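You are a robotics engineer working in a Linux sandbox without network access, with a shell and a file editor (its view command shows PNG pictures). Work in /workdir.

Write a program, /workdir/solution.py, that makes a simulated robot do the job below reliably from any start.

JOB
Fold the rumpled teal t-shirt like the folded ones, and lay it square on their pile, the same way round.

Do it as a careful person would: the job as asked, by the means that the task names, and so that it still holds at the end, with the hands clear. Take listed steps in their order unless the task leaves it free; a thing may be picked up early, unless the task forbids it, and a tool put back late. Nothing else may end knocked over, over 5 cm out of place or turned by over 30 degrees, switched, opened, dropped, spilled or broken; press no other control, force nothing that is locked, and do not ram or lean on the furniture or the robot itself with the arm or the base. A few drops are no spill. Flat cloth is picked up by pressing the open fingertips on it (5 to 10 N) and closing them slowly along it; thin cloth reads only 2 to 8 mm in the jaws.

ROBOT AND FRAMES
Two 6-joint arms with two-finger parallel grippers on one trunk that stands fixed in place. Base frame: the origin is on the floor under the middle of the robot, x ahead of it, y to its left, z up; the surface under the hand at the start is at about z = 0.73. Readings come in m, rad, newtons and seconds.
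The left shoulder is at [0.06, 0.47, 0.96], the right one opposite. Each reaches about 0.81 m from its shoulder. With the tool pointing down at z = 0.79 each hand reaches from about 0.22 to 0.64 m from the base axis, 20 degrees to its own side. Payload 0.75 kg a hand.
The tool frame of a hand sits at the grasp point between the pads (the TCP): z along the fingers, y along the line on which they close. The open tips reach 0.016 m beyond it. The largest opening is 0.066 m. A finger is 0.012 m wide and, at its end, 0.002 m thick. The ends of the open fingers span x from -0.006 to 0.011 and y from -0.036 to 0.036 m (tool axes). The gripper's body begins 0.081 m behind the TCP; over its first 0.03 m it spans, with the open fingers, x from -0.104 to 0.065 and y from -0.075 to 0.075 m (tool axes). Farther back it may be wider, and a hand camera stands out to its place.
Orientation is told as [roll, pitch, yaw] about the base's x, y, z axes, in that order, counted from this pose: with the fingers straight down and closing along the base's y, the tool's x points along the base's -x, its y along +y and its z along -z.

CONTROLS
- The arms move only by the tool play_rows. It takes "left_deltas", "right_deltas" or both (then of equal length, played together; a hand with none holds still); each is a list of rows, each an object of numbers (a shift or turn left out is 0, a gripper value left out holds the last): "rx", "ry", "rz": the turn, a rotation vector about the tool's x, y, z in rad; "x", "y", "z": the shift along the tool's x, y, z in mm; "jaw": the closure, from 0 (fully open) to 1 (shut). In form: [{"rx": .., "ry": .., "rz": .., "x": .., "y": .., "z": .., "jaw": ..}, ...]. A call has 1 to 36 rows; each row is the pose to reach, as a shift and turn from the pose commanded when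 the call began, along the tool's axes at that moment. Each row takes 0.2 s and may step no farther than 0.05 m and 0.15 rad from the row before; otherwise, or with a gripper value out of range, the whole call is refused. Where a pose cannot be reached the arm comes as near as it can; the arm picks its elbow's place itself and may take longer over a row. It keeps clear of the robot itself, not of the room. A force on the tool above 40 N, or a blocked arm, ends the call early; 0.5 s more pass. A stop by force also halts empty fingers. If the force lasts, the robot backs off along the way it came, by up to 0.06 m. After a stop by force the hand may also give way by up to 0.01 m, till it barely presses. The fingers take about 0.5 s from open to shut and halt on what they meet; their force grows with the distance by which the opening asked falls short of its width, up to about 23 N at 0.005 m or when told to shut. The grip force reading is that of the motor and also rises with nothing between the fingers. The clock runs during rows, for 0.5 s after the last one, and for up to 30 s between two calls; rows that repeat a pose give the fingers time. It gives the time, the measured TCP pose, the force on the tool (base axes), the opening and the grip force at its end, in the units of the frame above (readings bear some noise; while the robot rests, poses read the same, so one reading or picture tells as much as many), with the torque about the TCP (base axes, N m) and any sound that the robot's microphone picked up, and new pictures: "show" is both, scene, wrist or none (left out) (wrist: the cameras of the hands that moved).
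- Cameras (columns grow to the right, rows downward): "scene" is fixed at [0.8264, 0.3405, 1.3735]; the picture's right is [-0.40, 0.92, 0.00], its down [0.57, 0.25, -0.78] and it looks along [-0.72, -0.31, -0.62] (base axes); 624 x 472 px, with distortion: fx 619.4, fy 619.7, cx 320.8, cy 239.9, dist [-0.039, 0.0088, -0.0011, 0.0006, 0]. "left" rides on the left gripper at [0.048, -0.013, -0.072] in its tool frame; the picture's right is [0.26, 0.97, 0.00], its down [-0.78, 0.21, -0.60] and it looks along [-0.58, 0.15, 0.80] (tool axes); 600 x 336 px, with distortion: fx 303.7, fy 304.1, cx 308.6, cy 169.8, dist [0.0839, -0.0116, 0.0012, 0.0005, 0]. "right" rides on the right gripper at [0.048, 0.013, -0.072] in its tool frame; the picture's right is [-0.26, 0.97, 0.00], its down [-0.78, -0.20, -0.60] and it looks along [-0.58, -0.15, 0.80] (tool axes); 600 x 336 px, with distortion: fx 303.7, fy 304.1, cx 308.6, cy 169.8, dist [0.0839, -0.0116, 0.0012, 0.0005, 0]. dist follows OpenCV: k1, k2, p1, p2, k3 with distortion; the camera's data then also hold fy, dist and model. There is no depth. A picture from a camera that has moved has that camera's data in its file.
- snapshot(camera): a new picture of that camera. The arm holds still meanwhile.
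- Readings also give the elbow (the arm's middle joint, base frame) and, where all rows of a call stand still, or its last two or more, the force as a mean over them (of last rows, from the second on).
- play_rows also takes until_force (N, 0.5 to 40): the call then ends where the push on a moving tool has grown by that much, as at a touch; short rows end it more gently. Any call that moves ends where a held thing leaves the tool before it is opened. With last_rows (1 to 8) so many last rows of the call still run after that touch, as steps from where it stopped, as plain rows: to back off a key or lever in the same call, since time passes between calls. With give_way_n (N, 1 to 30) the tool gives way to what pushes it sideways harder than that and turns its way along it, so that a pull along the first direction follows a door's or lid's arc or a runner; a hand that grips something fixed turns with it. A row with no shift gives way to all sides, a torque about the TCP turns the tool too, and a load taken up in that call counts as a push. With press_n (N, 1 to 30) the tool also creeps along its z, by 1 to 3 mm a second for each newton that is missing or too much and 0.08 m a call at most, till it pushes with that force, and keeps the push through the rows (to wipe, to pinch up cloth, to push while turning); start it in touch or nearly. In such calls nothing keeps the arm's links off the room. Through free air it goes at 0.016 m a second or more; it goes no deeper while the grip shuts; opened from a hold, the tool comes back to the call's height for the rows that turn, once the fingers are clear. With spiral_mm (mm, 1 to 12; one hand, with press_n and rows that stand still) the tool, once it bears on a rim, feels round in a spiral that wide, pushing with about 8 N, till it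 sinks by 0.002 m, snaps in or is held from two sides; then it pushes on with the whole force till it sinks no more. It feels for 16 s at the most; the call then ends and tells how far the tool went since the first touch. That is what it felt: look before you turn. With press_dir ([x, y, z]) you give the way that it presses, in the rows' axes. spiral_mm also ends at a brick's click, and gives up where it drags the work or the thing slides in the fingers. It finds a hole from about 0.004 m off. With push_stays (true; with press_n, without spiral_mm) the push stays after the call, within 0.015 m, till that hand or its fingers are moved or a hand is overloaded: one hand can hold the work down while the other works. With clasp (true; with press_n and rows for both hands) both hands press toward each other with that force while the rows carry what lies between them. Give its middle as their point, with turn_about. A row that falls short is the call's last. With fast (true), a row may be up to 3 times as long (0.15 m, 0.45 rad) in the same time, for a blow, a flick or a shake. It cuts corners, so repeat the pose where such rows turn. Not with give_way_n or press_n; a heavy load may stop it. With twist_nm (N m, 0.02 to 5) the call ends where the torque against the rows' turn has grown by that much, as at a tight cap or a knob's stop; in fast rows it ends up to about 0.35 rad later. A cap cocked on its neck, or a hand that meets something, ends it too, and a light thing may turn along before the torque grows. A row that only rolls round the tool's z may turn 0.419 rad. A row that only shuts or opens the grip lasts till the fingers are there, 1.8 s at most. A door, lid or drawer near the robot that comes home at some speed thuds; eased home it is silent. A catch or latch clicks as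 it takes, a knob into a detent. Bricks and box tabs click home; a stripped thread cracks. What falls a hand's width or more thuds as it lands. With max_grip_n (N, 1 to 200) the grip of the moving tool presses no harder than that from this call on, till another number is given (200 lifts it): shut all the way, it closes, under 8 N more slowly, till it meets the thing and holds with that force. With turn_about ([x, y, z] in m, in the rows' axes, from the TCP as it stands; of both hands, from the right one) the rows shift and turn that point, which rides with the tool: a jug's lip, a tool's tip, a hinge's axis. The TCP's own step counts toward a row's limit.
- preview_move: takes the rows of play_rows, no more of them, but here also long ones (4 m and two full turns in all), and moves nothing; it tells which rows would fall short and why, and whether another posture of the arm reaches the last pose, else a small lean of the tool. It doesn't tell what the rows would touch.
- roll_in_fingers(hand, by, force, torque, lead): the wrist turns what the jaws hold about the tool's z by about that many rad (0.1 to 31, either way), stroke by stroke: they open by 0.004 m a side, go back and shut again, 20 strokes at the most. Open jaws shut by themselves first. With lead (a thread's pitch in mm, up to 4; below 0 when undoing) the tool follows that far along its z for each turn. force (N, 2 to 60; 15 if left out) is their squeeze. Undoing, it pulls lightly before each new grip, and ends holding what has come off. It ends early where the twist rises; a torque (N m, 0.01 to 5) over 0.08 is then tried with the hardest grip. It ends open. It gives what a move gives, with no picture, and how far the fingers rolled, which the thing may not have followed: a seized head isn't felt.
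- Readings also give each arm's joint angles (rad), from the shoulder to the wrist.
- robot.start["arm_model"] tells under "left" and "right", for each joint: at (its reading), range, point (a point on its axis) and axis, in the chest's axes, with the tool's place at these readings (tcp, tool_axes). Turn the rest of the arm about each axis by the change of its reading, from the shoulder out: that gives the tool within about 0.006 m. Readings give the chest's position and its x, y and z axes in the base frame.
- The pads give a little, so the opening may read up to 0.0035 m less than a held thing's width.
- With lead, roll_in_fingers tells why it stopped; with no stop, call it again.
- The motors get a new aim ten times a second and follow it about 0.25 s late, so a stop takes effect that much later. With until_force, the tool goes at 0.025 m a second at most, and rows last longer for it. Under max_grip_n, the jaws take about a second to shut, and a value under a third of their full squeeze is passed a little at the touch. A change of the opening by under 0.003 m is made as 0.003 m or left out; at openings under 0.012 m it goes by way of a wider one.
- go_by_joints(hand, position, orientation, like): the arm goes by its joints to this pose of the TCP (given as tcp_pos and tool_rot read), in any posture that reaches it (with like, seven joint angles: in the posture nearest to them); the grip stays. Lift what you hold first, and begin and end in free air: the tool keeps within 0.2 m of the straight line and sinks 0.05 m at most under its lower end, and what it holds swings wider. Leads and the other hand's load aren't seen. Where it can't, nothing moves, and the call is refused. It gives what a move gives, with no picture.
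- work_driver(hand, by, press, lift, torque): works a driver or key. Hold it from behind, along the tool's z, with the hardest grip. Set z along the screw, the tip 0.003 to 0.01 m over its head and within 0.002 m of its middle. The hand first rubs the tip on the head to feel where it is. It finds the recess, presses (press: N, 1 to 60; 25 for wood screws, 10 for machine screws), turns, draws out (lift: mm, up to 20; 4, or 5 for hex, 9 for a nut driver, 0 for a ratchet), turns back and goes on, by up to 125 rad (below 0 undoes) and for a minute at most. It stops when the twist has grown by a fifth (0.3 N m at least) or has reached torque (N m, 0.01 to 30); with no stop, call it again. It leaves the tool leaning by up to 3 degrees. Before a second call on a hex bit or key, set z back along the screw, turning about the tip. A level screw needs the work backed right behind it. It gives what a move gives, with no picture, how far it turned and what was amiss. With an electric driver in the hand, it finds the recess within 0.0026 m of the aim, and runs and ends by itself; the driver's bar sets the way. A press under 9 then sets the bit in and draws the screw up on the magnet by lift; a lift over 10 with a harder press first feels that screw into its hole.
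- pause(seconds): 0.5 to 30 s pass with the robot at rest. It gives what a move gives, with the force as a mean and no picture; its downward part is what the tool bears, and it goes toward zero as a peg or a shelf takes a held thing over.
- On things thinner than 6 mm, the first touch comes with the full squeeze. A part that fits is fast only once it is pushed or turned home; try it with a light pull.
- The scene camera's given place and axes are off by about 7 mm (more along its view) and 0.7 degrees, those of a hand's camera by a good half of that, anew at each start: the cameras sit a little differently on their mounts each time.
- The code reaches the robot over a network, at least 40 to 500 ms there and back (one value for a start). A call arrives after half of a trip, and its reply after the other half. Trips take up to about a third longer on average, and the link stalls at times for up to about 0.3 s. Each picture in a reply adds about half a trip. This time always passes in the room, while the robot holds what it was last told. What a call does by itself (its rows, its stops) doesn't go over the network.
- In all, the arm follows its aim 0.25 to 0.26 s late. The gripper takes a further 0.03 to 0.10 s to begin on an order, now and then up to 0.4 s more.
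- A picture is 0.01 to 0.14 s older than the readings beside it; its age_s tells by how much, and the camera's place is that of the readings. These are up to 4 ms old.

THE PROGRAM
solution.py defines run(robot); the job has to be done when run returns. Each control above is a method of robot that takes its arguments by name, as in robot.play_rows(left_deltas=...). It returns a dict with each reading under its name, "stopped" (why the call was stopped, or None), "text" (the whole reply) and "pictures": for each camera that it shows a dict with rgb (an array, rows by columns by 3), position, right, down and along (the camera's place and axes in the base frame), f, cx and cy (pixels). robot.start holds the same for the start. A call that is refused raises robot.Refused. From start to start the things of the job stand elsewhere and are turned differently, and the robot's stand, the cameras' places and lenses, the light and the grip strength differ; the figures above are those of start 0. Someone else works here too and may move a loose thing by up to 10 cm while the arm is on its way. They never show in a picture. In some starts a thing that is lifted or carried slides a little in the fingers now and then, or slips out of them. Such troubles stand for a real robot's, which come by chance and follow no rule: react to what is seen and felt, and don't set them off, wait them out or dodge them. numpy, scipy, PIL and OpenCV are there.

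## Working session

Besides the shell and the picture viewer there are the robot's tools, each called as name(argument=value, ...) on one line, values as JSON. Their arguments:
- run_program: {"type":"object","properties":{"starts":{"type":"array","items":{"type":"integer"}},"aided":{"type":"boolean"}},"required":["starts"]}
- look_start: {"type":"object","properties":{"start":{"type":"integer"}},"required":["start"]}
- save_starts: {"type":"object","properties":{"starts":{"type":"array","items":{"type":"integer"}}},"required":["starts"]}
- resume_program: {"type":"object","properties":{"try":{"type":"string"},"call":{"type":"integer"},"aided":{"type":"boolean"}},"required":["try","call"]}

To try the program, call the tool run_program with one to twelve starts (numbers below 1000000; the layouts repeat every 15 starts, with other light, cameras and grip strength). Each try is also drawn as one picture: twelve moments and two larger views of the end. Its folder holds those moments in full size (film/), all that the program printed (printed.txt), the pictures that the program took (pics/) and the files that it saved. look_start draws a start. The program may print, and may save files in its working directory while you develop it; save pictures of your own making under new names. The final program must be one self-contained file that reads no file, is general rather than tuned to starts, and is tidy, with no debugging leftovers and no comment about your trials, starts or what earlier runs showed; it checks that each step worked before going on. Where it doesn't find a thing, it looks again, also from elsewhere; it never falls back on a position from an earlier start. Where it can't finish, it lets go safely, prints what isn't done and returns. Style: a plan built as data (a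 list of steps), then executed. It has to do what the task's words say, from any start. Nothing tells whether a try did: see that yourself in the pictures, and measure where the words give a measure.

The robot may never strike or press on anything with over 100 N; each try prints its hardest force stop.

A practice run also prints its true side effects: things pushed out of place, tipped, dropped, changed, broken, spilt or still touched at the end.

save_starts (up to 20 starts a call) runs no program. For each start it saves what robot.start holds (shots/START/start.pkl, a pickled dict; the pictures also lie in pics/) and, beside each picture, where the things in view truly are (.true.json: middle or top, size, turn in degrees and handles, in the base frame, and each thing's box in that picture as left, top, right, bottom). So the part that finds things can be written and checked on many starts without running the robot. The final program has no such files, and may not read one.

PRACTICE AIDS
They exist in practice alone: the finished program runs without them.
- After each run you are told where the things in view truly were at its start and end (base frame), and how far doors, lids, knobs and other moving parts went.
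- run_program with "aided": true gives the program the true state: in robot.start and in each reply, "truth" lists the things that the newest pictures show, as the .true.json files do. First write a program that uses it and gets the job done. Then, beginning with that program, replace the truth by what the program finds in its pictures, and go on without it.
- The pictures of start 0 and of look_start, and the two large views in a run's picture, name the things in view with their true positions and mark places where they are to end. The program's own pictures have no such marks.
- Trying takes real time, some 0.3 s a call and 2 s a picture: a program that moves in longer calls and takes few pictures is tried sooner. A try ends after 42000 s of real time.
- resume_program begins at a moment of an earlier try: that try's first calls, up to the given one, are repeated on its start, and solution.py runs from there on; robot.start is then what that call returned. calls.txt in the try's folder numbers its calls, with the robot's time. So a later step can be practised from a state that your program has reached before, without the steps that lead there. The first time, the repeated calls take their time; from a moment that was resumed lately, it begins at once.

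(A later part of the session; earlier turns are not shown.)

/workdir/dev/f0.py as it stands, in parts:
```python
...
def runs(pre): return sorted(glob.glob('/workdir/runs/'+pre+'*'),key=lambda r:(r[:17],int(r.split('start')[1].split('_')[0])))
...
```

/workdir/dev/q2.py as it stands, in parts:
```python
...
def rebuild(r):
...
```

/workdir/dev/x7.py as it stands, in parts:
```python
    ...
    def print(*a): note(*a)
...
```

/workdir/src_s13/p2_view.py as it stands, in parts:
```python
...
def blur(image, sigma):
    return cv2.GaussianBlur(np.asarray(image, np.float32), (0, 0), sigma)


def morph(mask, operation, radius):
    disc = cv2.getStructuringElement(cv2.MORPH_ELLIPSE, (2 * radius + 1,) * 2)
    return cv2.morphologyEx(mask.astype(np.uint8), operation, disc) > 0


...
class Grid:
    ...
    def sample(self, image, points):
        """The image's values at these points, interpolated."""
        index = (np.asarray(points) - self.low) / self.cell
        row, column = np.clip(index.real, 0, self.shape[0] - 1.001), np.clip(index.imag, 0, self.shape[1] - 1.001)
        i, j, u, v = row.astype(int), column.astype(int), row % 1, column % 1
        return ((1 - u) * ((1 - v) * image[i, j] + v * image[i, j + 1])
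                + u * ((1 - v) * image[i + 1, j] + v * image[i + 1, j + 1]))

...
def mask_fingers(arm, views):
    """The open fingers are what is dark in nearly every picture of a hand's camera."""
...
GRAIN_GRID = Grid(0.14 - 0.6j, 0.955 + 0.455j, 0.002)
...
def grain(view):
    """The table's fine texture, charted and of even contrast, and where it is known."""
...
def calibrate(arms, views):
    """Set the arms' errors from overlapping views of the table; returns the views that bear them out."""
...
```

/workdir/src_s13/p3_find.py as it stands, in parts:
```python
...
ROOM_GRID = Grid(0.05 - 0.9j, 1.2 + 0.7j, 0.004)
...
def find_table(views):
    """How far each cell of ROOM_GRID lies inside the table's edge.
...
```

```bash
cd /workdir; cat dev/q2.py dev/q2.sh dev/q1.py dev/q5.py dev/sub.py; ls runs | tail -30
```

```text
# rebuild the views of plain runs, calibrate again and measure the final fold against the pile: q2.py PREFIX first count name
exec(open('/workdir/dev/f0.py').read())
import json,re
def rebuild(r):
    arms={'left':Arm('left',1),'right':Arm('right',-1)}
    F=[f for f in sorted(glob.glob(r+'/pics/*.png'),key=lambda f:(int(os.path.basename(f).split('_')[0]),f)) if 'scene' not in f and '/000_' not in f]
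    def view(f):
        a=arms[f.split('_')[-1][:-4]]; p=json.load(open(f[:-3]+'json')); p['rgb']=np.ascontiguousarray(cv2.imread(f)[...,::-1]); s=a.side
        M=np.array([[0.26*s,0.97,0],[-0.78,0.205*s,-0.6],[-0.58,0.15*s,0.8]]).T; M=Rotation.from_matrix(M).as_matrix()
        C=Rotation.from_matrix(np.stack([p['right'],p['down'],p['along']],1)).as_matrix(); A=C@M.T
        a.read=Pose(np.array(p['position'])-A@np.array([0.048,-0.013*s,-0.072]),A); a.angles=a.solve(*a.read)[0]; a.width=0.066
        return View(a,p)
    V=[view(f) for f in F[:26]]; A=list(arms.values())
    for a in A: mask_fingers(a,V)
    n=len(calibrate(A,V)); table=find_table(V)
    return F,view,table,V,n
if __name__=='__main__':
  T=[]
  for r in runs(sys.argv[1])[int(sys.argv[2]):][:int(sys.argv[3])]:
    if 'Done:' not in open(r+'/printed.txt').read(): T.append(np.zeros((380,380,3),np.uint8)); continue
    F,view,table,V,n=rebuild(r); near=spot_pile(V,table); W=[view(f) for f in F[26:29]]
    home=find_pile(W,near); bh=find_board(W,home._replace(width=BOARD_WIDTH,length=BOARD_LENGTH)); pile,board=home,bh
    # the last three pictures in a row of one hand that show the orange top
    num=[int(os.path.basename(f).split('_')[0]) for f in F]; single=[num.count(k)==1 for k in num]
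    big=[single[i] and (view(f).orange>0).sum()>5000 for i,f in enumerate(F)]
    for i in range(len(F)-3,28,-1):
        if all(big[i:i+3]):
            W=[view(f) for f in F[i:i+3]]; nr=spot_pile(W,table); p=nr is not None and find_pile(W,nr)
            b=p and find_board(W,carried(bh,home,p))
            if b and abs(p.top-home.top)<0.008 and abs(p.width-home.width)<0.01: pile,board=p,b; break
    W=[view(f) for f in F[-3:]]; C=_Cloth(W,table,0.798); K=C.folded(home.collar)
    b=find_board(W,carried(board,pile,K)); P=carried(pile,board,b or carried(board,pile,K))._replace(width=0.189,length=0.229); N=380
    t=Tile(W,P.middle,0.17*1.45,0.798,int(N*1.45),''); t.line(box(P),(0,0,255),True); m=t.n
    for d in (-0.025,0.025): t.line(box(P._replace(width=P.width+2*d,length=P.length+2*d)),(200,200,200),True)
    t.line(C.outline,(255,255,255),True); L=(C.outline-P.middle)/P.collar*1000
    M=cv2.getRotationMatrix2D((m/2,m/2),-np.degrees(np.angle(P.collar)),1); M[:,2]-=(m-N)/2
    im=cv2.warpAffine(t.im,M,(N,N)); e=(L.real.min()+114.5,L.real.max()-114.5,L.imag.min()+94.5,L.imag.max()-94.5)
    s='hem %.0f neck %.0f R %.0f L %.0f'%(-e[0],e[1],-e[2],e[3]); cv2.putText(im,r.split('start')[1],(5,18),0,0.5,(255,255,255),2); cv2.putText(im,s,(5,N-8),0,0.5,(255,255,255),2); T.append(im)
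    print(r.split('start')[1],'cal',n,s,'| size %.0fx%.0f turn %.0f out %.0f'%(K.width*1e3,K.length*1e3,np.degrees(np.angle(K.collar/P.collar)),beyond(K,C.outline).max()*1e3),
      '| ctr',np.round(C.middle,3),'board','%.0fmm %.0fdeg'%(abs(b.middle-bh.middle)*1e3,np.degrees(np.angle(b.collar/bh.collar))) if b else None,'pile %.0fmm'%(abs(P.middle-home.middle)*1e3),'rel',np.round(1e3*((pile.middle-board.middle)/board.collar-(home.middle-bh.middle)/bh.collar)),flush=True)
  sheet(T,3,sys.argv[4])
cd /workdir
(python dev/q2.py $1 0 6 a > /tmp/a.txt 2>&1 & python dev/q2.py $1 6 6 b > /tmp/b.txt 2>&1; wait); cat /tmp/a.txt /tmp/b.txt; python -c "
import cv2,numpy as np
cv2.imwrite('/workdir/viz/a.png',np.vstack([cv2.imread('/workdir/viz/a.png'),cv2.imread('/workdir/viz/b.png')]))"
# last close wrist pictures of plain runs, cropped round the teal shirt: q1.py PREFIX first count [name]
exec(open('/workdir/dev/f0.py').read())
T=[]
for r in runs(sys.argv[1])[int(sys.argv[2]):][:int(sys.argv[3])]:
    P=sorted(glob.glob(r+'/pics/*.png'))[-3:]
    for f in P:
        im=cv2.imread(f); b,g,rr=np.moveaxis(blur(im,1)+4,-1,0)
        c=outline_of(morph((np.log(rr/g)<-0.22)&(g>45)&(np.log(b/g)<0.1),cv2.MORPH_OPEN,2)); (x,y),rad=cv2.minEnclosingCircle(c); h=rad*1.3
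        M=np.array([[130/h,0,130-x*130/h],[0,130/h,130-y*130/h]]); t=cv2.warpAffine(im,M,(260,260),flags=cv2.INTER_CUBIC)
        cv2.putText(t,r.split('start')[1],(5,18),0,0.6,(255,255,255),2); T.append(t)
sheet(T,6,sys.argv[4] if len(sys.argv)>4 else 'a')
exec(open('/workdir/dev/q2.py').read().split("if __name__")[0])
r=runs('049_start229')[0]
F,view,table,V,n=rebuild(r); near=spot_pile(V,table); W=[view(f) for f in F[26:29]]
num=[int(os.path.basename(f).split('_')[0]) for f in F]
def P(*ks): return [view(f) for f,k in zip(F,num) if k in ks]
def s(f): return f and '%s %.0fdeg %.0fx%.0f'%(np.round(f.middle,3),np.degrees(np.angle(f.collar)),f.width*1e3,f.length*1e3)
home=find_pile(W,near); bh=find_board(W,home._replace(width=BOARD_WIDTH,length=BOARD_LENGTH)); print('home',s(home),'board',s(bh))
W=P(137,138,139); pile=find_pile(W,spot_pile(W,table)); board=find_board(W,carried(bh,home,pile)); print('station',s(pile),s(board),np.round((pile.middle-board.middle)/board.collar,3),np.round((home.middle-bh.middle)/bh.collar,3))
T=[]; last=None
def show(W,pile,board,z,label):
    t=Tile(W,pile.middle,0.2,z,370,label); t.line(box(pile._replace(width=0.189,length=0.229)),(0,0,255),True); u=Tile(W,pile.middle,0.2,BOARD_Z,370,label); u.line(box(board),(255,0,0),True); u.line(box(bh),(0,0,0),True); T.extend([t,u])
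for ks in [(176,177,178),(190,191,192),(194,195,196),(205,206,207),(215,216,218),(224,225,226,228,229),(235,236,237),(244,245,246),(247,248,249)]:
    W=P(*ks); C=_Cloth(W,table,0.798); K=C.folded(pile.collar)
    if ks[0]>192 and ks[0]!=247: new=carried(pile,last,K); guess=carried(board,pile,new); pile=new; b=find_board(W,guess); board=b or guess
    else: b=find_board(W,board)
    last=K; miss=(corners_of(K)-corners_of(pile._replace(width=0.189,length=0.229)))/pile.collar
    print(ks[0],'pkg',s(K),'out %.0f'%(beyond(K,C.outline).max()*1e3),'pile',s(pile),'board',s(b),np.round(miss*1e3),'rel',np.round((pile.middle-board.middle)/board.collar,3))
    if ks[0] in (190,224,244,247): show(W,pile,board,0.798,str(ks[0]))
single=[k for k in num if num.count(k)==1 and k>256]; print(single[:60])
for ks in [(257,258,259),tuple(single[5:8]),tuple(single[-3:])]:
    W=P(*ks); p=find_pile(W,pile.middle,pile.collar); b=find_board(W,carried(board,pile,p)); print(ks,s(p),s(b),b and np.round((p.middle-b.middle)/b.collar,3),b and abs(b.middle-bh.middle),abs(p.middle-home.middle))
    if ks[0]!=257: show(W,p,b or board,0.775,str(ks[0]))
sheet(T,4)
def sub(path, pairs):
    s=open('/workdir/src/'+path).read()
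    for a,b in pairs:
        assert s.count(a)==1,(path,a,s.count(a))
        s=s.replace(a,b)
    open('/workdir/src/'+path,'w').write(s)
047_start1080
047_start1084
047_start1088
047_start1094
047_start1096
047_start199
048_start200
048_start201
048_start202
048_start203
048_start204
048_start205
048_start206
048_start207
048_start208
048_start209
048_start210
048_start211
049_start212
049_start213
049_start214
049_start220
049_start225
049_start229
049_start232
049_start235
049_start239
049_start240
049_start246
049_start253
```

```bash
cd /workdir; for s in 212 213 214 220 225; do echo == $s; cat runs/049_start$s/printed.txt | head -40; done; head -40 runs/049_start212/calls.txt; ls runs/049_start212/pics | grep png | head -70 | tr '\n' ' '
```

```text
== 212
shake it out until its hem shows
lay it flat and face up
fold it in half
draw the pile within reach of both hands
lay it on the pile with one side folded under
fold the other side under
pat it flat
slide the pile back to its place
Done: the shirt lies folded on the pile.
== 213
shake it out until its hem shows
lay it flat and face up
fold it in half
draw the pile within reach of both hands
lay it on the pile with one side folded under
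fold the other side under
pat it flat
slide the pile back to its place
Done: the shirt lies folded on the pile.
== 214
shake it out until its hem shows
lay it flat and face up
fold it in half
draw the pile within reach of both hands
lay it on the pile with one side folded under
fold the other side under
pat it flat
slide the pile back to its place
Done: the shirt lies folded on the pile.
== 220
shake it out until its hem shows
lay it flat and face up
fold it in half
draw the pile within reach of both hands
lay it on the pile with one side folded under
fold the other side under
pat it flat
slide the pile back to its place
Done: the shirt lies folded on the pile.
== 225
shake it out until its hem shows
lay it flat and face up
fold it in half
draw the pile within reach of both hands
lay it on the pile with one side folded under
fold the other side under
pat it flat
slide the pile back to its place
Done: the shirt lies folded on the pile.
1 4.3 s play_rows
2 7.7 s play_rows
3 10.3 s play_rows
4 12.2 s play_rows
5 14.3 s play_rows
6 16.1 s play_rows
7 19.0 s play_rows
8 22.2 s play_rows
9 25.8 s play_rows
10 27.6 s play_rows
11 29.5 s play_rows
12 32.6 s play_rows
13 34.9 s play_rows
14 66.8 s play_rows
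15 75.0 s play_rows
16 78.0 s play_rows
17 80.9 s play_rows
18 82.8 s play_rows
19 84.9 s play_rows
20 86.5 s play_rows
21 89.4 s play_rows
22 92.7 s play_rows
23 96.1 s play_rows
24 98.0 s play_rows
25 99.9 s play_rows
26 103.0 s play_rows
27 105.4 s play_rows
28 143.4 s play_rows
29 146.1 s play_rows
30 149.6 s play_rows
31 153.4 s play_rows
32 162.6 s play_rows
33 164.7 s play_rows
34 166.5 s play_rows
35 173.2 s play_rows
36 174.7 s play_rows
37 178.0 s play_rows
38 182.0 s play_rows
39 183.1 s play_rows
40 186.4 s play_rows
000_left.png 000_right.png 000_scene.png 001_left.png 001_right.png 002_left.png 002_right.png 004_left.png 004_right.png 005_left.png 005_right.png 006_left.png 006_right.png 008_left.png 008_right.png 009_left.png 009_right.png 010_left.png 010_right.png 012_left.png 012_right.png 013_left.png 013_right.png 015_left.png 015_right.png 016_left.png 016_right.png 017_left.png 017_right.png 019_left.png 019_right.png 023_left.png 023_right.png 024_left.png 024_right.png 026_left.png 026_right.png 027_left.png 027_right.png 028_left.png 028_right.png 030_left.png 030_right.png 031_left.png 031_right.png 033_left.png 033_right.png 034_left.png 034_right.png 036_left.png 036_right.png 037_left.png 037_right.png 038_left.png 038_right.png 042_right.png 043_right.png 044_right.png 046_left.png 046_right.png 048_left.png 048_right.png 049_left.png 049_right.png 052_left.png 052_right.png 060_left.png 060_right.png 062_left.png 062_right.png 
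```

```bash
cd /workdir; (timeout 500 python dev/q2.py 049 1 4 a 2>&1 | tail -8)
```

```text
213 cal 26 hem -4 neck -9 R -3 L 8 | size 192x210 turn -0 out 5 | ctr (0.415-0.533j) board 9mm -3deg pile 21mm rel (15-7j)
214 cal 26 hem 17 neck 2 R -4 L 9 | size 191x238 turn 1 out 6 | ctr (0.786-0.363j) board 11mm 4deg pile 9mm rel (4-2j)
220 cal 26 hem 13 neck -7 R 8 L 4 | size 190x228 turn 4 out 3 | ctr (0.472-0.419j) board 5mm 1deg pile 11mm rel (9-2j)
225 cal 26 hem -4 neck -7 R 4 L -0 | size 190x210 turn 2 out 2 | ctr (0.769-0.256j) board 7mm 4deg pile 12mm rel (1-9j)
```

```bash
cd /workdir; cat src/p2_view.py
```

```text
# ---------------------------------------------------------------- pictures

def blur(image, sigma):
    return cv2.GaussianBlur(np.asarray(image, np.float32), (0, 0), sigma)


def morph(mask, operation, radius):
    disc = cv2.getStructuringElement(cv2.MORPH_ELLIPSE, (2 * radius + 1,) * 2)
    return cv2.morphologyEx(mask.astype(np.uint8), operation, disc) > 0


def outline_of(mask):
    """The pixels round the largest patch of a mask, or None."""
    contours = cv2.findContours(mask.astype(np.uint8), cv2.RETR_EXTERNAL, cv2.CHAIN_APPROX_NONE)[0]
    return max(contours, key=cv2.contourArea) if contours else None


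def filled(contour, shape):
    mask = np.zeros(shape, np.uint8)
    return mask > 0 if contour is None else cv2.drawContours(mask, [contour], 0, 1, -1) > 0


class Grid:
    """A regular grid over a horizontal plane: rows run along x, columns along y."""

    def __init__(self, low, high, cell):
        self.low, self.cell = low, cell
        self.points = np.arange(low.real, high.real, cell)[:, None] + 1j * np.arange(low.imag, high.imag, cell)
        self.shape = self.points.shape

    def place_of(self, contour):
        return self.low + self.cell * (contour[:, 0, 1] + 1j * contour[:, 0, 0])

    def sample(self, image, points):
        """The image's values at these points, interpolated."""
        index = (np.asarray(points) - self.low) / self.cell
        row, column = np.clip(index.real, 0, self.shape[0] - 1.001), np.clip(index.imag, 0, self.shape[1] - 1.001)
        i, j, u, v = row.astype(int), column.astype(int), row % 1, column % 1
        return ((1 - u) * ((1 - v) * image[i, j] + v * image[i, j + 1])
                + u * ((1 - v) * image[i + 1, j] + v * image[i + 1, j + 1]))

    def depth(self, mask):
        """How far each cell lies inside the mask; negative outside."""
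        inner, outer = (cv2.distanceTransform(part.astype(np.uint8), cv2.DIST_L2, 5) for part in (mask, ~mask))
        return self.cell * np.where(mask, inner - 0.5, 0.5 - outer)


class View:
    """A hand camera's picture, the kinds of surface in it, and the camera's true place."""

    def __init__(self, arm, picture):
        self.arm, self.rgb = arm, picture["rgb"]
        self.lens = np.array([[picture["f"], 0, picture["cx"]], [0, picture["fy"], picture["cy"]], [0, 0, 1]])
        self.distortion = np.asarray(picture["dist"], float)
        self.read = Pose(np.asarray(picture["position"], float),
                         np.stack([picture["right"], picture["down"], picture["along"]], 1))
        self.mount = Pose(arm.read.axes.T @ (self.read.position - arm.read.position), arm.read.axes.T @ self.read.axes)
        self.slope = arm.error_slope(arm.angles, self.read.position)
        self.twist = self.slope @ arm.errors
        red, green, blue = np.moveaxis(blur(self.rgb, 0.8) + 4, -1, 0)
        redness, blueness = np.log(red / green), np.log(blue / green)
        self.blueness = blueness
        self.shade = np.log(self.rgb.sum(-1, dtype=np.float32) + 10)
        self.teal = (redness < -0.22) & (blueness < 0.3 * -redness) & (green > 45)
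        self.light = (red + green + blue) / np.percentile(red + green + blue, 85)
        self.hidden = morph(morph(~self.teal & (self.light < 0.42), cv2.MORPH_OPEN, 3), cv2.MORPH_DILATE, 4)
        if arm.fingers is not None and arm.width > JAW_SPAN - 0.004:
            self.hidden |= arm.fingers
        # In glare the red channel is clipped, so a surface may be redder than it looks.
        glare = red > 0.96 * max(np.percentile(red, 99.7), 220)
        tint = redness + 0.6 * blueness
        self.wood = (blueness < -0.24) & (blueness > -0.8) & (tint < 0.13) & (glare | (tint > -0.13))
        self.yellow = (glare | (blueness < -0.15)) & (redness > -0.22) & (redness < 0.02 - 0.15 * blueness)
        # Bleached orange looks like a sheen on wood; it counts for less, so that it takes all views to bear it out.
        bleached = glare & (redness > 0.04) & (tint > np.median(np.r_[tint[self.wood & glare], np.zeros(2000)]) + 0.11)
        self.orange = (blueness < -0.05) * np.maximum(redness > np.maximum(0.33, -1.3 * blueness), 0.66 * bleached)

    def camera(self):
        return Pose(self.read.position + self.twist[:3], turn(self.twist[3:]) @ self.read.axes)

    def pixels_of(self, ray):
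        x, y = (ray[..., k] / np.maximum(ray[..., 2], 1e-3) for k in (0, 1))
        k1, k2, p1, p2, k3 = self.distortion
        r = np.minimum(x * x + y * y, 2.5)
        gain = 1 + r * (k1 + r * (k2 + r * k3))
        bent = np.stack([x * gain + 2 * p1 * x * y + p2 * (r + 2 * x * x),
                         y * gain + 2 * p2 * x * y + p1 * (r + 2 * y * y)], -1)
        return np.where((r < 2.5)[..., None], bent * self.lens.diagonal()[:2] + self.lens[:2, 2], -9).astype(np.float32)

    def chart(self, grid, z, *images):
        """Where the plane at this height is in sight, then each image as it lies on that plane."""
        pixels = self.pixels_of(self.rays_to(grid.points, z))
        layers = [cv2.remap(np.asarray(image, np.float32), pixels, None, cv2.INTER_LINEAR)
                  for image in (~self.hidden, *images)]
        return [layers[0] > 0.99] + layers[1:]

    def footprint(self, points):
        """The length of table that one pixel covers at these points."""
        origin = self.camera().position
        height = origin[2] - TABLE_Z
        return (np.abs(points - flat(origin)) ** 2 + height ** 2) / (height * self.lens[0, 0])

    def drift(self, points):
        """How these charted points of the table move as the camera shifts and turns."""
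        ray = at(points, TABLE_Z) - self.camera().position
        moves = [axis + 0 * ray for axis in np.eye(3)] + [np.cross(axis, ray) for axis in np.eye(3)]
        return np.stack([move[:, :2] - ray[:, :2] * move[:, 2:] / ray[:, 2:] for move in moves], -1)

    def rays_to(self, points, z=TABLE_Z):
        origin, axes = self.camera()
        return (at(points, z) - origin) @ axes

    def points_of(self, rays):
        origin, axes = self.camera()
        rays = rays @ axes.T
        return flat(origin + rays * (TABLE_Z - origin[2]) / rays[:, 2:])


def mask_fingers(arm, views):
    """The open fingers are what is dark in nearly every picture of a hand's camera."""
    own = [view for view in views if view.arm is arm]
    dark = np.percentile([view.light for view in own], 70, axis=0) < 0.6
    arm.fingers = morph(morph(dark, cv2.MORPH_OPEN, 3), cv2.MORPH_DILATE, 4)
    for view in own:
        view.hidden |= arm.fingers


# ---------------------------------------------------------------- calibration

GRAIN_GRID = Grid(0.14 - 0.6j, 0.955 + 0.455j, 0.002)
PATCH = 24

# Patches of the table in one view: their numbers, the rays to them, and how sharply each is fixed.
Ties = namedtuple("Ties", "view patches rays weights")


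def grain(view):
    """The table's fine texture, charted and of even contrast, and where it is known."""
    bare = morph(morph(view.wood, cv2.MORPH_CLOSE, 2), cv2.MORPH_ERODE, 5)
    seen, shade, bare = view.chart(GRAIN_GRID, TABLE_Z, view.shade, bare)
    known = (seen & (bare > 0.99) & (view.footprint(GRAIN_GRID.points) < 0.005)).astype(np.float32)

    def mean(image, sigma):
        return blur(image * known, sigma) / (blur(known, sigma) + 1e-3)

    detail = mean(shade, 0.8) - mean(shade, 4)
    return np.clip(detail / np.sqrt(mean(detail ** 2, 8) + 1e-6), -2, 2) * known, known


def search_grain(view, pattern, covered):
    """Shift and turn a view on the table to where its grain best fits the pattern."""
    texture, known = grain(view)
    middle = np.argwhere(known).mean(0)
    spectra = [np.fft.rfft2(image) for image in (pattern, covered)]
    fits = []
    for degrees in np.arange(-10.5, 10.6, 1.5):
        warp = cv2.getRotationMatrix2D(tuple(middle[::-1]), degrees, 1)
        turned = [np.fft.rfft2(cv2.warpAffine(image, warp, known.shape[::-1])) for image in (texture, known)]
        match, overlap = (np.roll(np.fft.irfft2(spectrum * own.conj(), known.shape), (35, 35), (0, 1))[:71, :71]
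                          for spectrum, own in zip(spectra, turned))
        score = match / np.sqrt(np.abs(overlap) + 1000)
        fits.append((score.max(), np.radians(degrees), np.unravel_index(score.argmax(), score.shape)))
    _, angle, (rows, columns) = max(fits)
    pivot = GRAIN_GRID.low + GRAIN_GRID.cell * complex(*middle)
    shift = (flat(view.camera().position) - pivot) * (np.exp(1j * angle) - 1)
    view.twist = view.twist + np.r_[at(shift + GRAIN_GRID.cell * complex(rows - 35, columns - 35), 0.0), angle * UP]


def tie_grain(view, pattern, covered, scales):
    """Settle a view on the pattern, coarse to fine; None where the two do not agree."""
    for scale in scales:
        texture, known = grain(view)
        texture, wanted = blur(texture, scale), blur(pattern, scale)
        shared = morph(known * covered, cv2.MORPH_ERODE, 2)
        if shared.sum() < 2000:
            return None
        gradient = np.stack(np.gradient((texture + wanted) / 2, GRAIN_GRID.cell), -1)[shared]
        slope = np.einsum("ni,nia->na", gradient, view.drift(GRAIN_GRID.points[shared]))
        misfit = (texture - wanted)[shared]
        trust = 1 / (1 + 2 * misfit ** 2)
        damping = np.diag([3e5] * 3 + [3e4] * 3)
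        view.twist = view.twist + 1.5 * np.linalg.solve(slope.T * trust @ slope + damping, slope.T * trust @ misfit)
    if np.corrcoef(texture[shared], wanted[shared])[0, 1] < 0.6:
        return None
    cells = np.argwhere(shared) // PATCH
    patches, index = np.unique(cells[:, 0] * 100 + cells[:, 1], return_inverse=True)
    weights = np.zeros((len(patches), 2, 2))
    np.add.at(weights, index, gradient[:, :, None] * gradient[:, None, :] * trust[:, None, None] / 30)
    middles = GRAIN_GRID.low + GRAIN_GRID.cell * PATCH * (patches // 100 + 1j * (patches % 100) + 0.5 + 0.5j)
    return Ties(view, patches, view.rays_to(middles), weights)


def fit_errors(arms, ties):
    """Find the errors of the arms with which all views put each patch in the same place.

    Returns the views that agree with the result.
    """
    patches, size = np.unique(np.concatenate([tie.patches for tie in ties])), len(ERROR_SIZES)
    prior = np.diag(np.tile(ERROR_SIZES, len(arms)) ** -2.0)
    trust = np.ones(len(ties))
    for _ in range(20):
        errors = np.concatenate([arm.errors for arm in arms])
        terms, total = [], np.zeros((len(patches), 2, 2)) + np.eye(2)
        mean_place, mean_slope = np.zeros((len(patches), 2)), np.zeros((len(patches), 2, len(errors)))
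        for tie, share in zip(ties, trust):
            view, index = tie.view, np.searchsorted(patches, tie.patches)
            view.twist = view.slope @ view.arm.errors
            points = view.points_of(tie.rays)
            place, slope = at(points, 0.0)[:, :2], np.zeros((len(points), 2, len(errors)))
            first = size * arms.index(view.arm)
            slope[..., first:first + size] = view.drift(points) @ view.slope
            weights = share * (tie.weights + 1e4 * np.eye(2))
            total[index] += weights
            mean_place[index] += np.einsum("nij,nj->ni", weights, place)
            mean_slope[index] += weights @ slope
            terms.append((index, place, slope, weights))
        total -= np.eye(2)
        mean_place = np.linalg.solve(total, mean_place[..., None])[..., 0]
        mean_slope = np.linalg.solve(total, mean_slope)
        normal, pull, misfits = prior.copy(), prior @ errors, []
        for index, place, slope, weights in terms:
            miss, slope = place - mean_place[index], slope - mean_slope[index]
            normal += np.einsum("nia,nib->ab", slope, weights @ slope)
            pull += np.einsum("nia,nij,nj->a", slope, weights, miss)
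            misfits.append(np.sqrt(np.mean(miss ** 2)))
        for arm, part in zip(arms, np.split(errors - np.linalg.solve(normal, pull), len(arms))):
            arm.errors = part
        trust = 1 / (1 + (np.array(misfits) / max(1.5 * np.median(misfits), 0.001)) ** 2) ** 2
    return [tie.view for tie, misfit in zip(ties, misfits) if misfit < 0.004]


def calibrate(arms, views):
    """Set the arms' errors from overlapping views of the table; returns the views that bear them out."""
    areas = {view: grain(view)[1].sum() for view in views}
    views = sorted((view for view in views if areas[view] > 3000), key=areas.get, reverse=True)
    if len(views) < 4:
        return []
    total, count = grain(views[0])
    ties = {views[0]: None}
    for view in views[1:] * 2:
        if view not in ties:
            view.twist = view.slope @ view.arm.errors
            pattern = total / np.sqrt(np.maximum(count * (count + 1) / 2, 1))
            search_grain(view, pattern, (count > 0).astype(np.float32))
            if tie_grain(view, pattern, count > 0, (2, 1.5, 1.2, 1, 0.7, 0.7)):
                ties[view] = grain(view)
                total, count = total + ties[view][0], count + ties[view][1]
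    agreeing = list(ties)
    for _ in range(3):
        charts = {view: grain(view) for view in agreeing}
        total, count = (sum(chart[k] for chart in charts.values()) for k in (0, 1))
        found = []
        for view in views:
            texture, known = charts.get(view, (0, 0))
            pattern = (total - texture) / np.maximum(count - known, 1)
            found.append(tie_grain(view, pattern, count > known, (1.2, 0.8, 0.7)))
        found = [tie for tie in found if tie]
        if len(found) < 4:
            return []
        agreeing = fit_errors(arms, found)
        for view in views:
            view.twist = view.slope @ view.arm.errors
        if len(agreeing) < 4:
            return []
    return agreeing
```

View /workdir/viz/a.png

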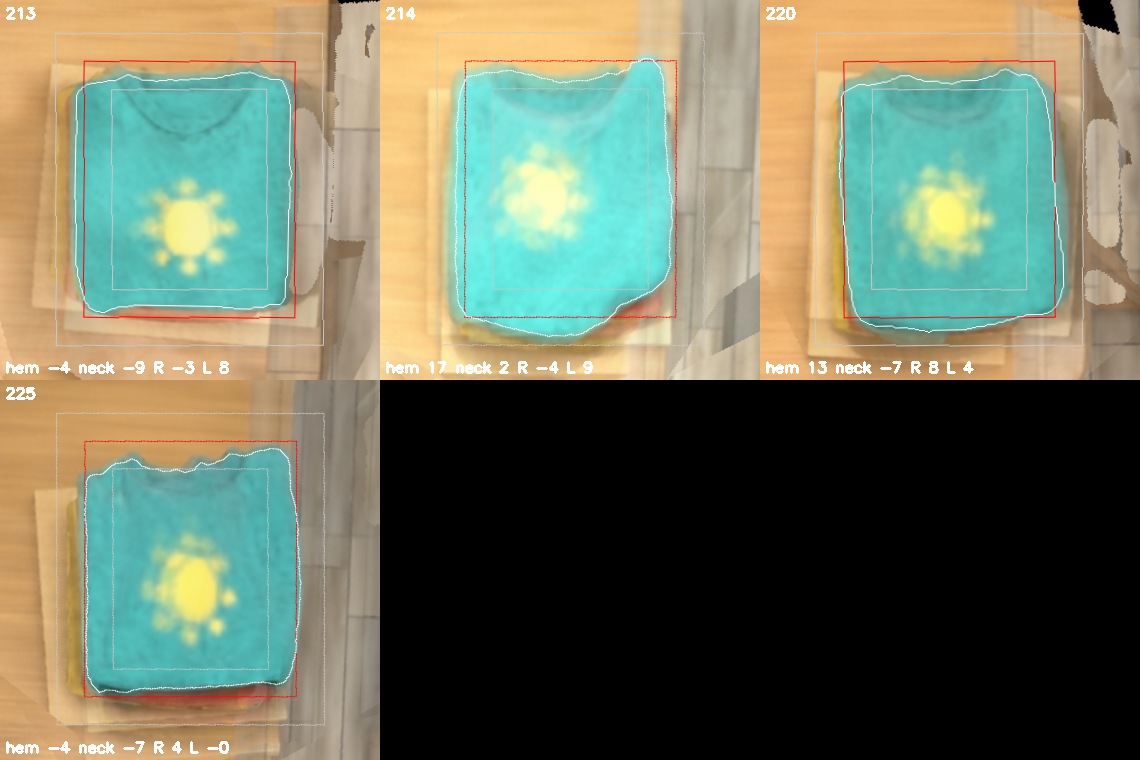

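View /workdir/viz/b.png

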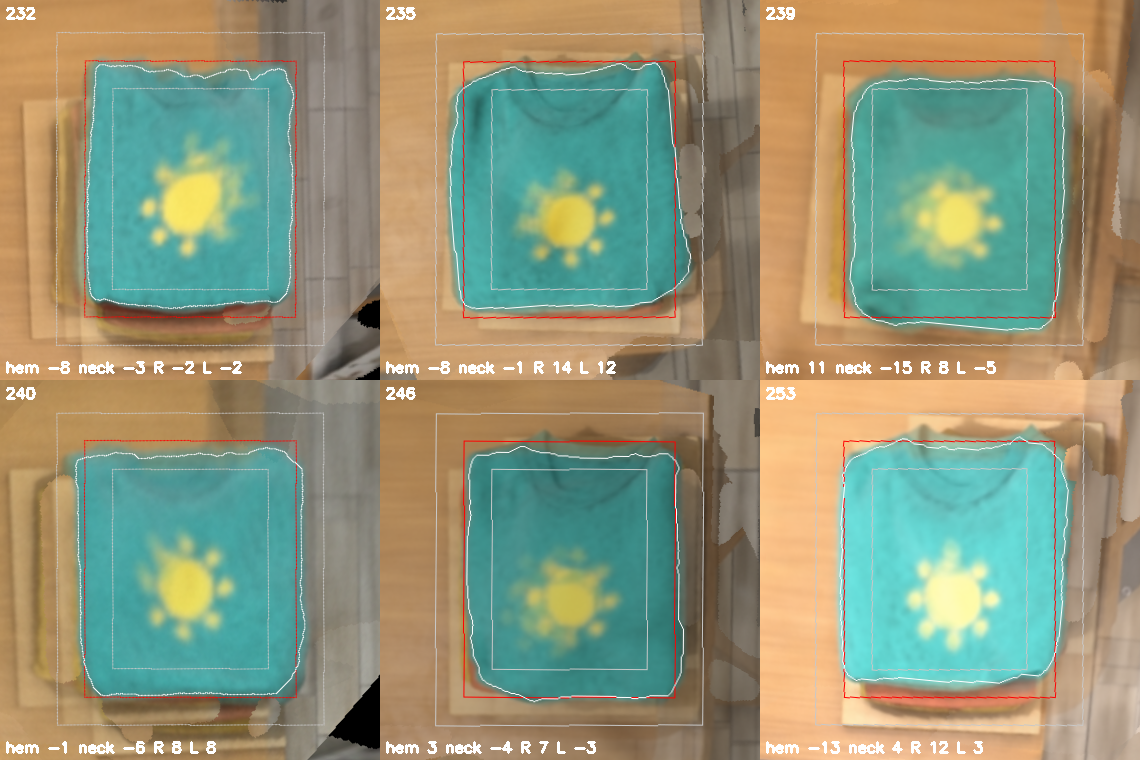

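```bash
cd /workdir; cat dev/f0.py | head -60; cat > dev/q6.py <<'E'
exec(open('/workdir/dev/q2.py').read().split("if __name__")[0])
r=runs('049_start212')[0]
F,view,table,V,n=rebuild(r); print(n, table is None)
textures = np.array([grain(v)[0] for v in V])
pairs = np.abs(textures).sum(0) ** 2 - (textures ** 2).sum(0)
agreement = blur(textures.sum(0) ** 2 - (textures ** 2).sum(0), 6) / (blur(pairs, 6) + 1)
sure = morph(GRAIN_GRID.sample(np.pad(agreement[2:-2, 2:-2], 2), ROOM_GRID.points) > 0.65, cv2.MORPH_OPEN, 6)
print(sure.sum()*ROOM_GRID.cell**2)
cv2.imwrite('/workdir/viz/c.png',np.hstack([np.clip(agreement*255,0,255),np.clip(128+textures.sum(0)*8,0,255)]).astype(np.uint8))
T=[np.where(v.wood[...,None],v.rgb[...,::-1],v.rgb[...,::-1]//3).astype(np.uint8)[::2,::2] for v in V[:24]]
cv2.imwrite('/workdir/viz/d.png',np.vstack([np.hstack(T[i:i+4]) for i in range(0,24,4)]))
E
timeout 500 python dev/q6.py
```

```text
import sys,pickle,time,glob,os
exec(''.join(open(f).read() for f in sorted(glob.glob('/workdir/src/p*.py'))))
np.set_printoptions(precision=3,suppress=True,linewidth=170)
MEAN=[np.mean([pickle.load(open(f,'rb'))[k] for f in glob.glob('/workdir/dev/err_*.pkl')],0)*(np.arange(17)<11) for k in (0,1)]
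def runs(pre): return sorted(glob.glob('/workdir/runs/'+pre+'*'),key=lambda r:(r[:17],int(r.split('start')[1].split('_')[0])))
def load(run):
    log=pickle.load(open(run+'/log.pkl','rb')) if os.path.exists(run+'/log.pkl') else [pickle.load(open(f,'rb')) for f in sorted(glob.glob(run+'/log/*.pkl'))]; arms=[Arm('left',1),Arm('right',-1)]
    f=f"/workdir/dev/err_{run.split('start')[1].split('_')[0]}.pkl"; E=pickle.load(open(f,'rb')) if os.path.exists(f) else MEAN
    for a,e in zip(arms,E): a.errors=e.copy()
    if os.path.exists(run+'/state.pkl'):
        S=pickle.load(open(run+'/state.pkl','rb'))
        for a,e,f in zip(arms,S['errors'],S['fingers']): a.errors=e; a.fingers=f
    def views(*idx):
        out=[]
        for i in idx:
            o=log[i]
            for a in arms:
                if a.name in (o.get('pictures') or {}):
                    j=i
                    while a.name+'_tcp_pos' not in log[j]: j-=1
                    a.take_reading(log[j]); v=View(a,o['pictures'][a.name]); v.r,v.g,v.b=np.moveaxis(v.rgb,-1,0); out.append(v)
        return out
    return log,arms,views
class Tile:
    def __init__(s,views,c,half,z=0.735,n=500,label=''):
        for v in views: v.r,v.g,v.b=np.moveaxis(v.rgb,-1,0)
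        s.g=Grid(c-half*(1+1j),c+half*(1+1j),2*half/n); s.n=n
        s.im=np.ascontiguousarray(np.stack(mosaic(views,s.g,z,'b','g','r')[:3],-1)[:n,:n][::-1,::-1].astype(np.uint8)); s.text(label)
    def text(s,t,row=0): cv2.putText(s.im,t,(5,18+18*row),0,0.55,(255,255,255),2)
    def px(s,p): i=(p-s.g.low)/s.g.cell; return (int(round(s.n-1-i.imag)),int(round(s.n-1-i.real)))
    def dot(s,p,col=(0,0,255),r=3):
        for q in np.atleast_1d(p): cv2.circle(s.im,s.px(q),r,col,-1)
    def line(s,P,col=(0,0,255),closed=False): cv2.polylines(s.im,[np.array([s.px(p) for p in P])],closed,col,1)
def sheet(tiles,w=3,name='a'):
    t=[getattr(x,'im',x) for x in tiles]
    while len(t)%w: t.append(t[0]*0)
    cv2.imwrite(f'/workdir/viz/{name}.png',np.vstack([np.hstack(t[i:i+w]) for i in range(0,len(t),w)]))
def teal(o):
    t=[t for t in o.get('truth',[]) if 'teal' in t['name']]; return t[0] if t else None
def box(F): return F.middle+F.collar*(np.array([1,1,-1,-1])*F.length/2+1j*np.array([1,-1,-1,1])*F.width/2)
def state(run): return pickle.load(open(run+'/state.pkl','rb'))
if 'table' in Cloth.__init__.__code__.co_varnames[:3]:
    _Cloth=Cloth
    def Cloth(views,z=CLOTH_Z): return _Cloth(views,np.ones(ROOM_GRID.shape),z)
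14 True
0.010576
```

View /workdir/viz/d.png

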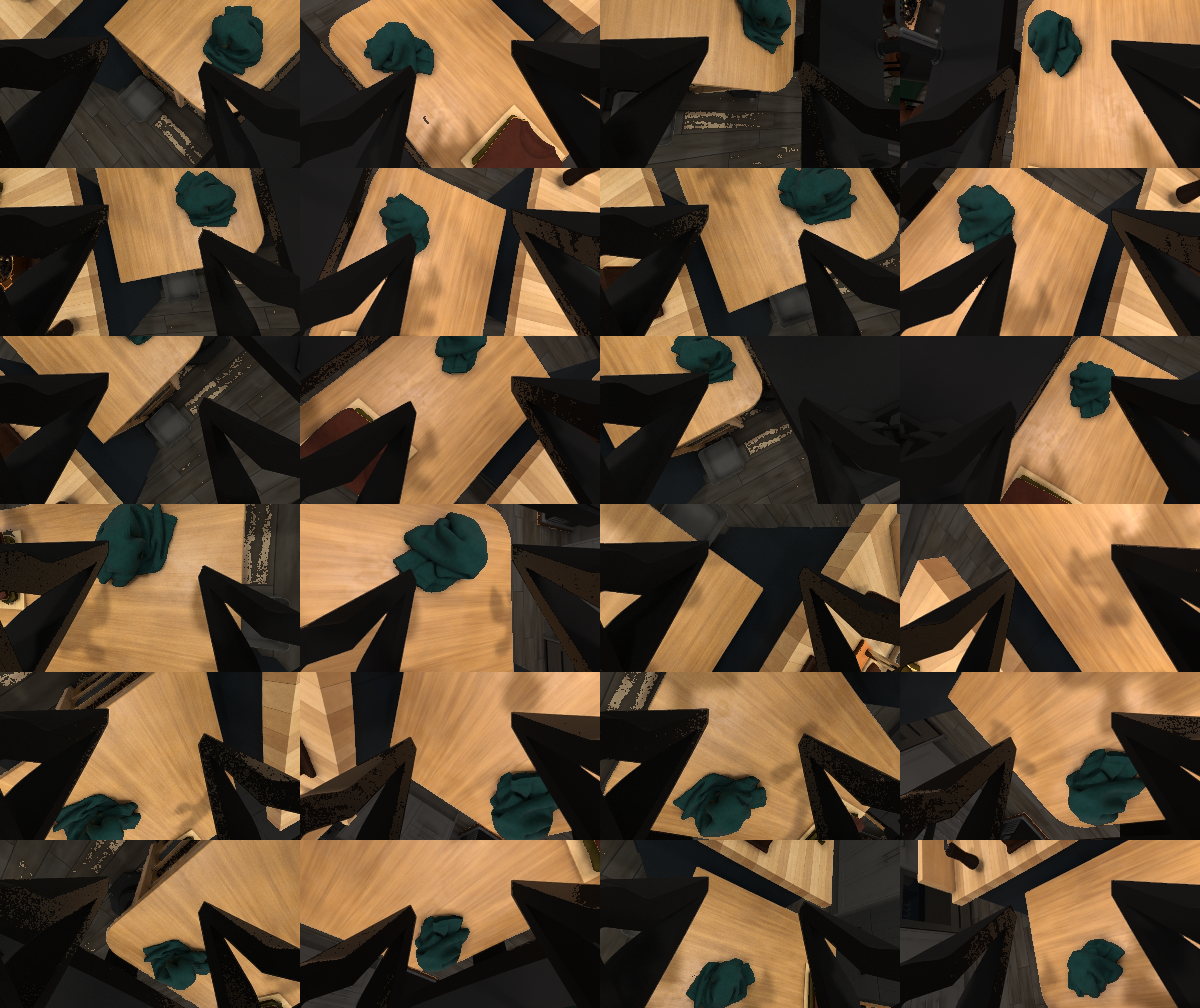

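View /workdir/viz/c.png

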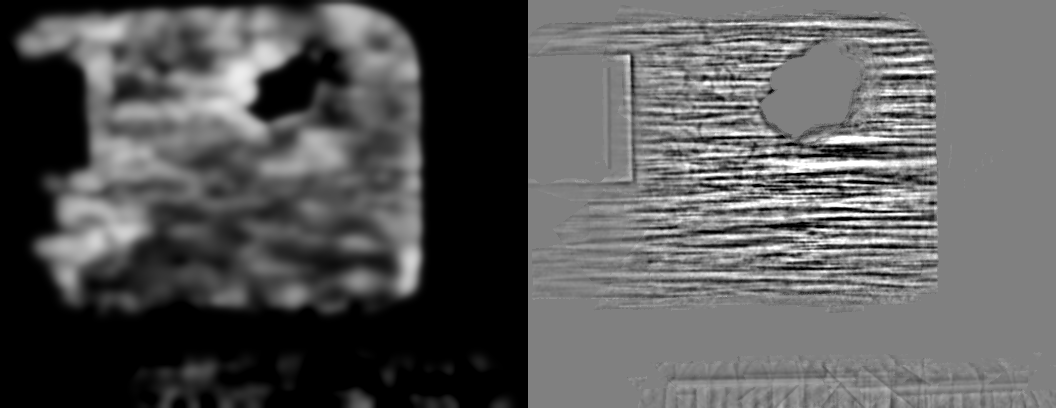

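```bash
cd /workdir; python - <<'E'
s=open('dev/q2.py').read()
s=s.replace("""    n=len(calibrate(A,V)); table=find_table(V)
""","""    n=len(calibrate(A,V)); table=find_table(V) if n>=10 else None
    if table is None:
        V+=[view(f) for f in F[26:52]]
        for a in A: mask_fingers(a,V)
        n=len(calibrate(A,V)); table=find_table(V); F=F[26:]
""")
open('dev/q2.py','w').write(s)
E
(timeout 550 python dev/q2.py 049 0 1 a 2>&1 | tail -8)
```

```text
212 cal 52 hem 6 neck -8 R 12 L 6 | size 194x226 turn -3 out 4 | ctr (0.371-0.511j) board 5mm -1deg pile 8mm rel (12-3j)
```

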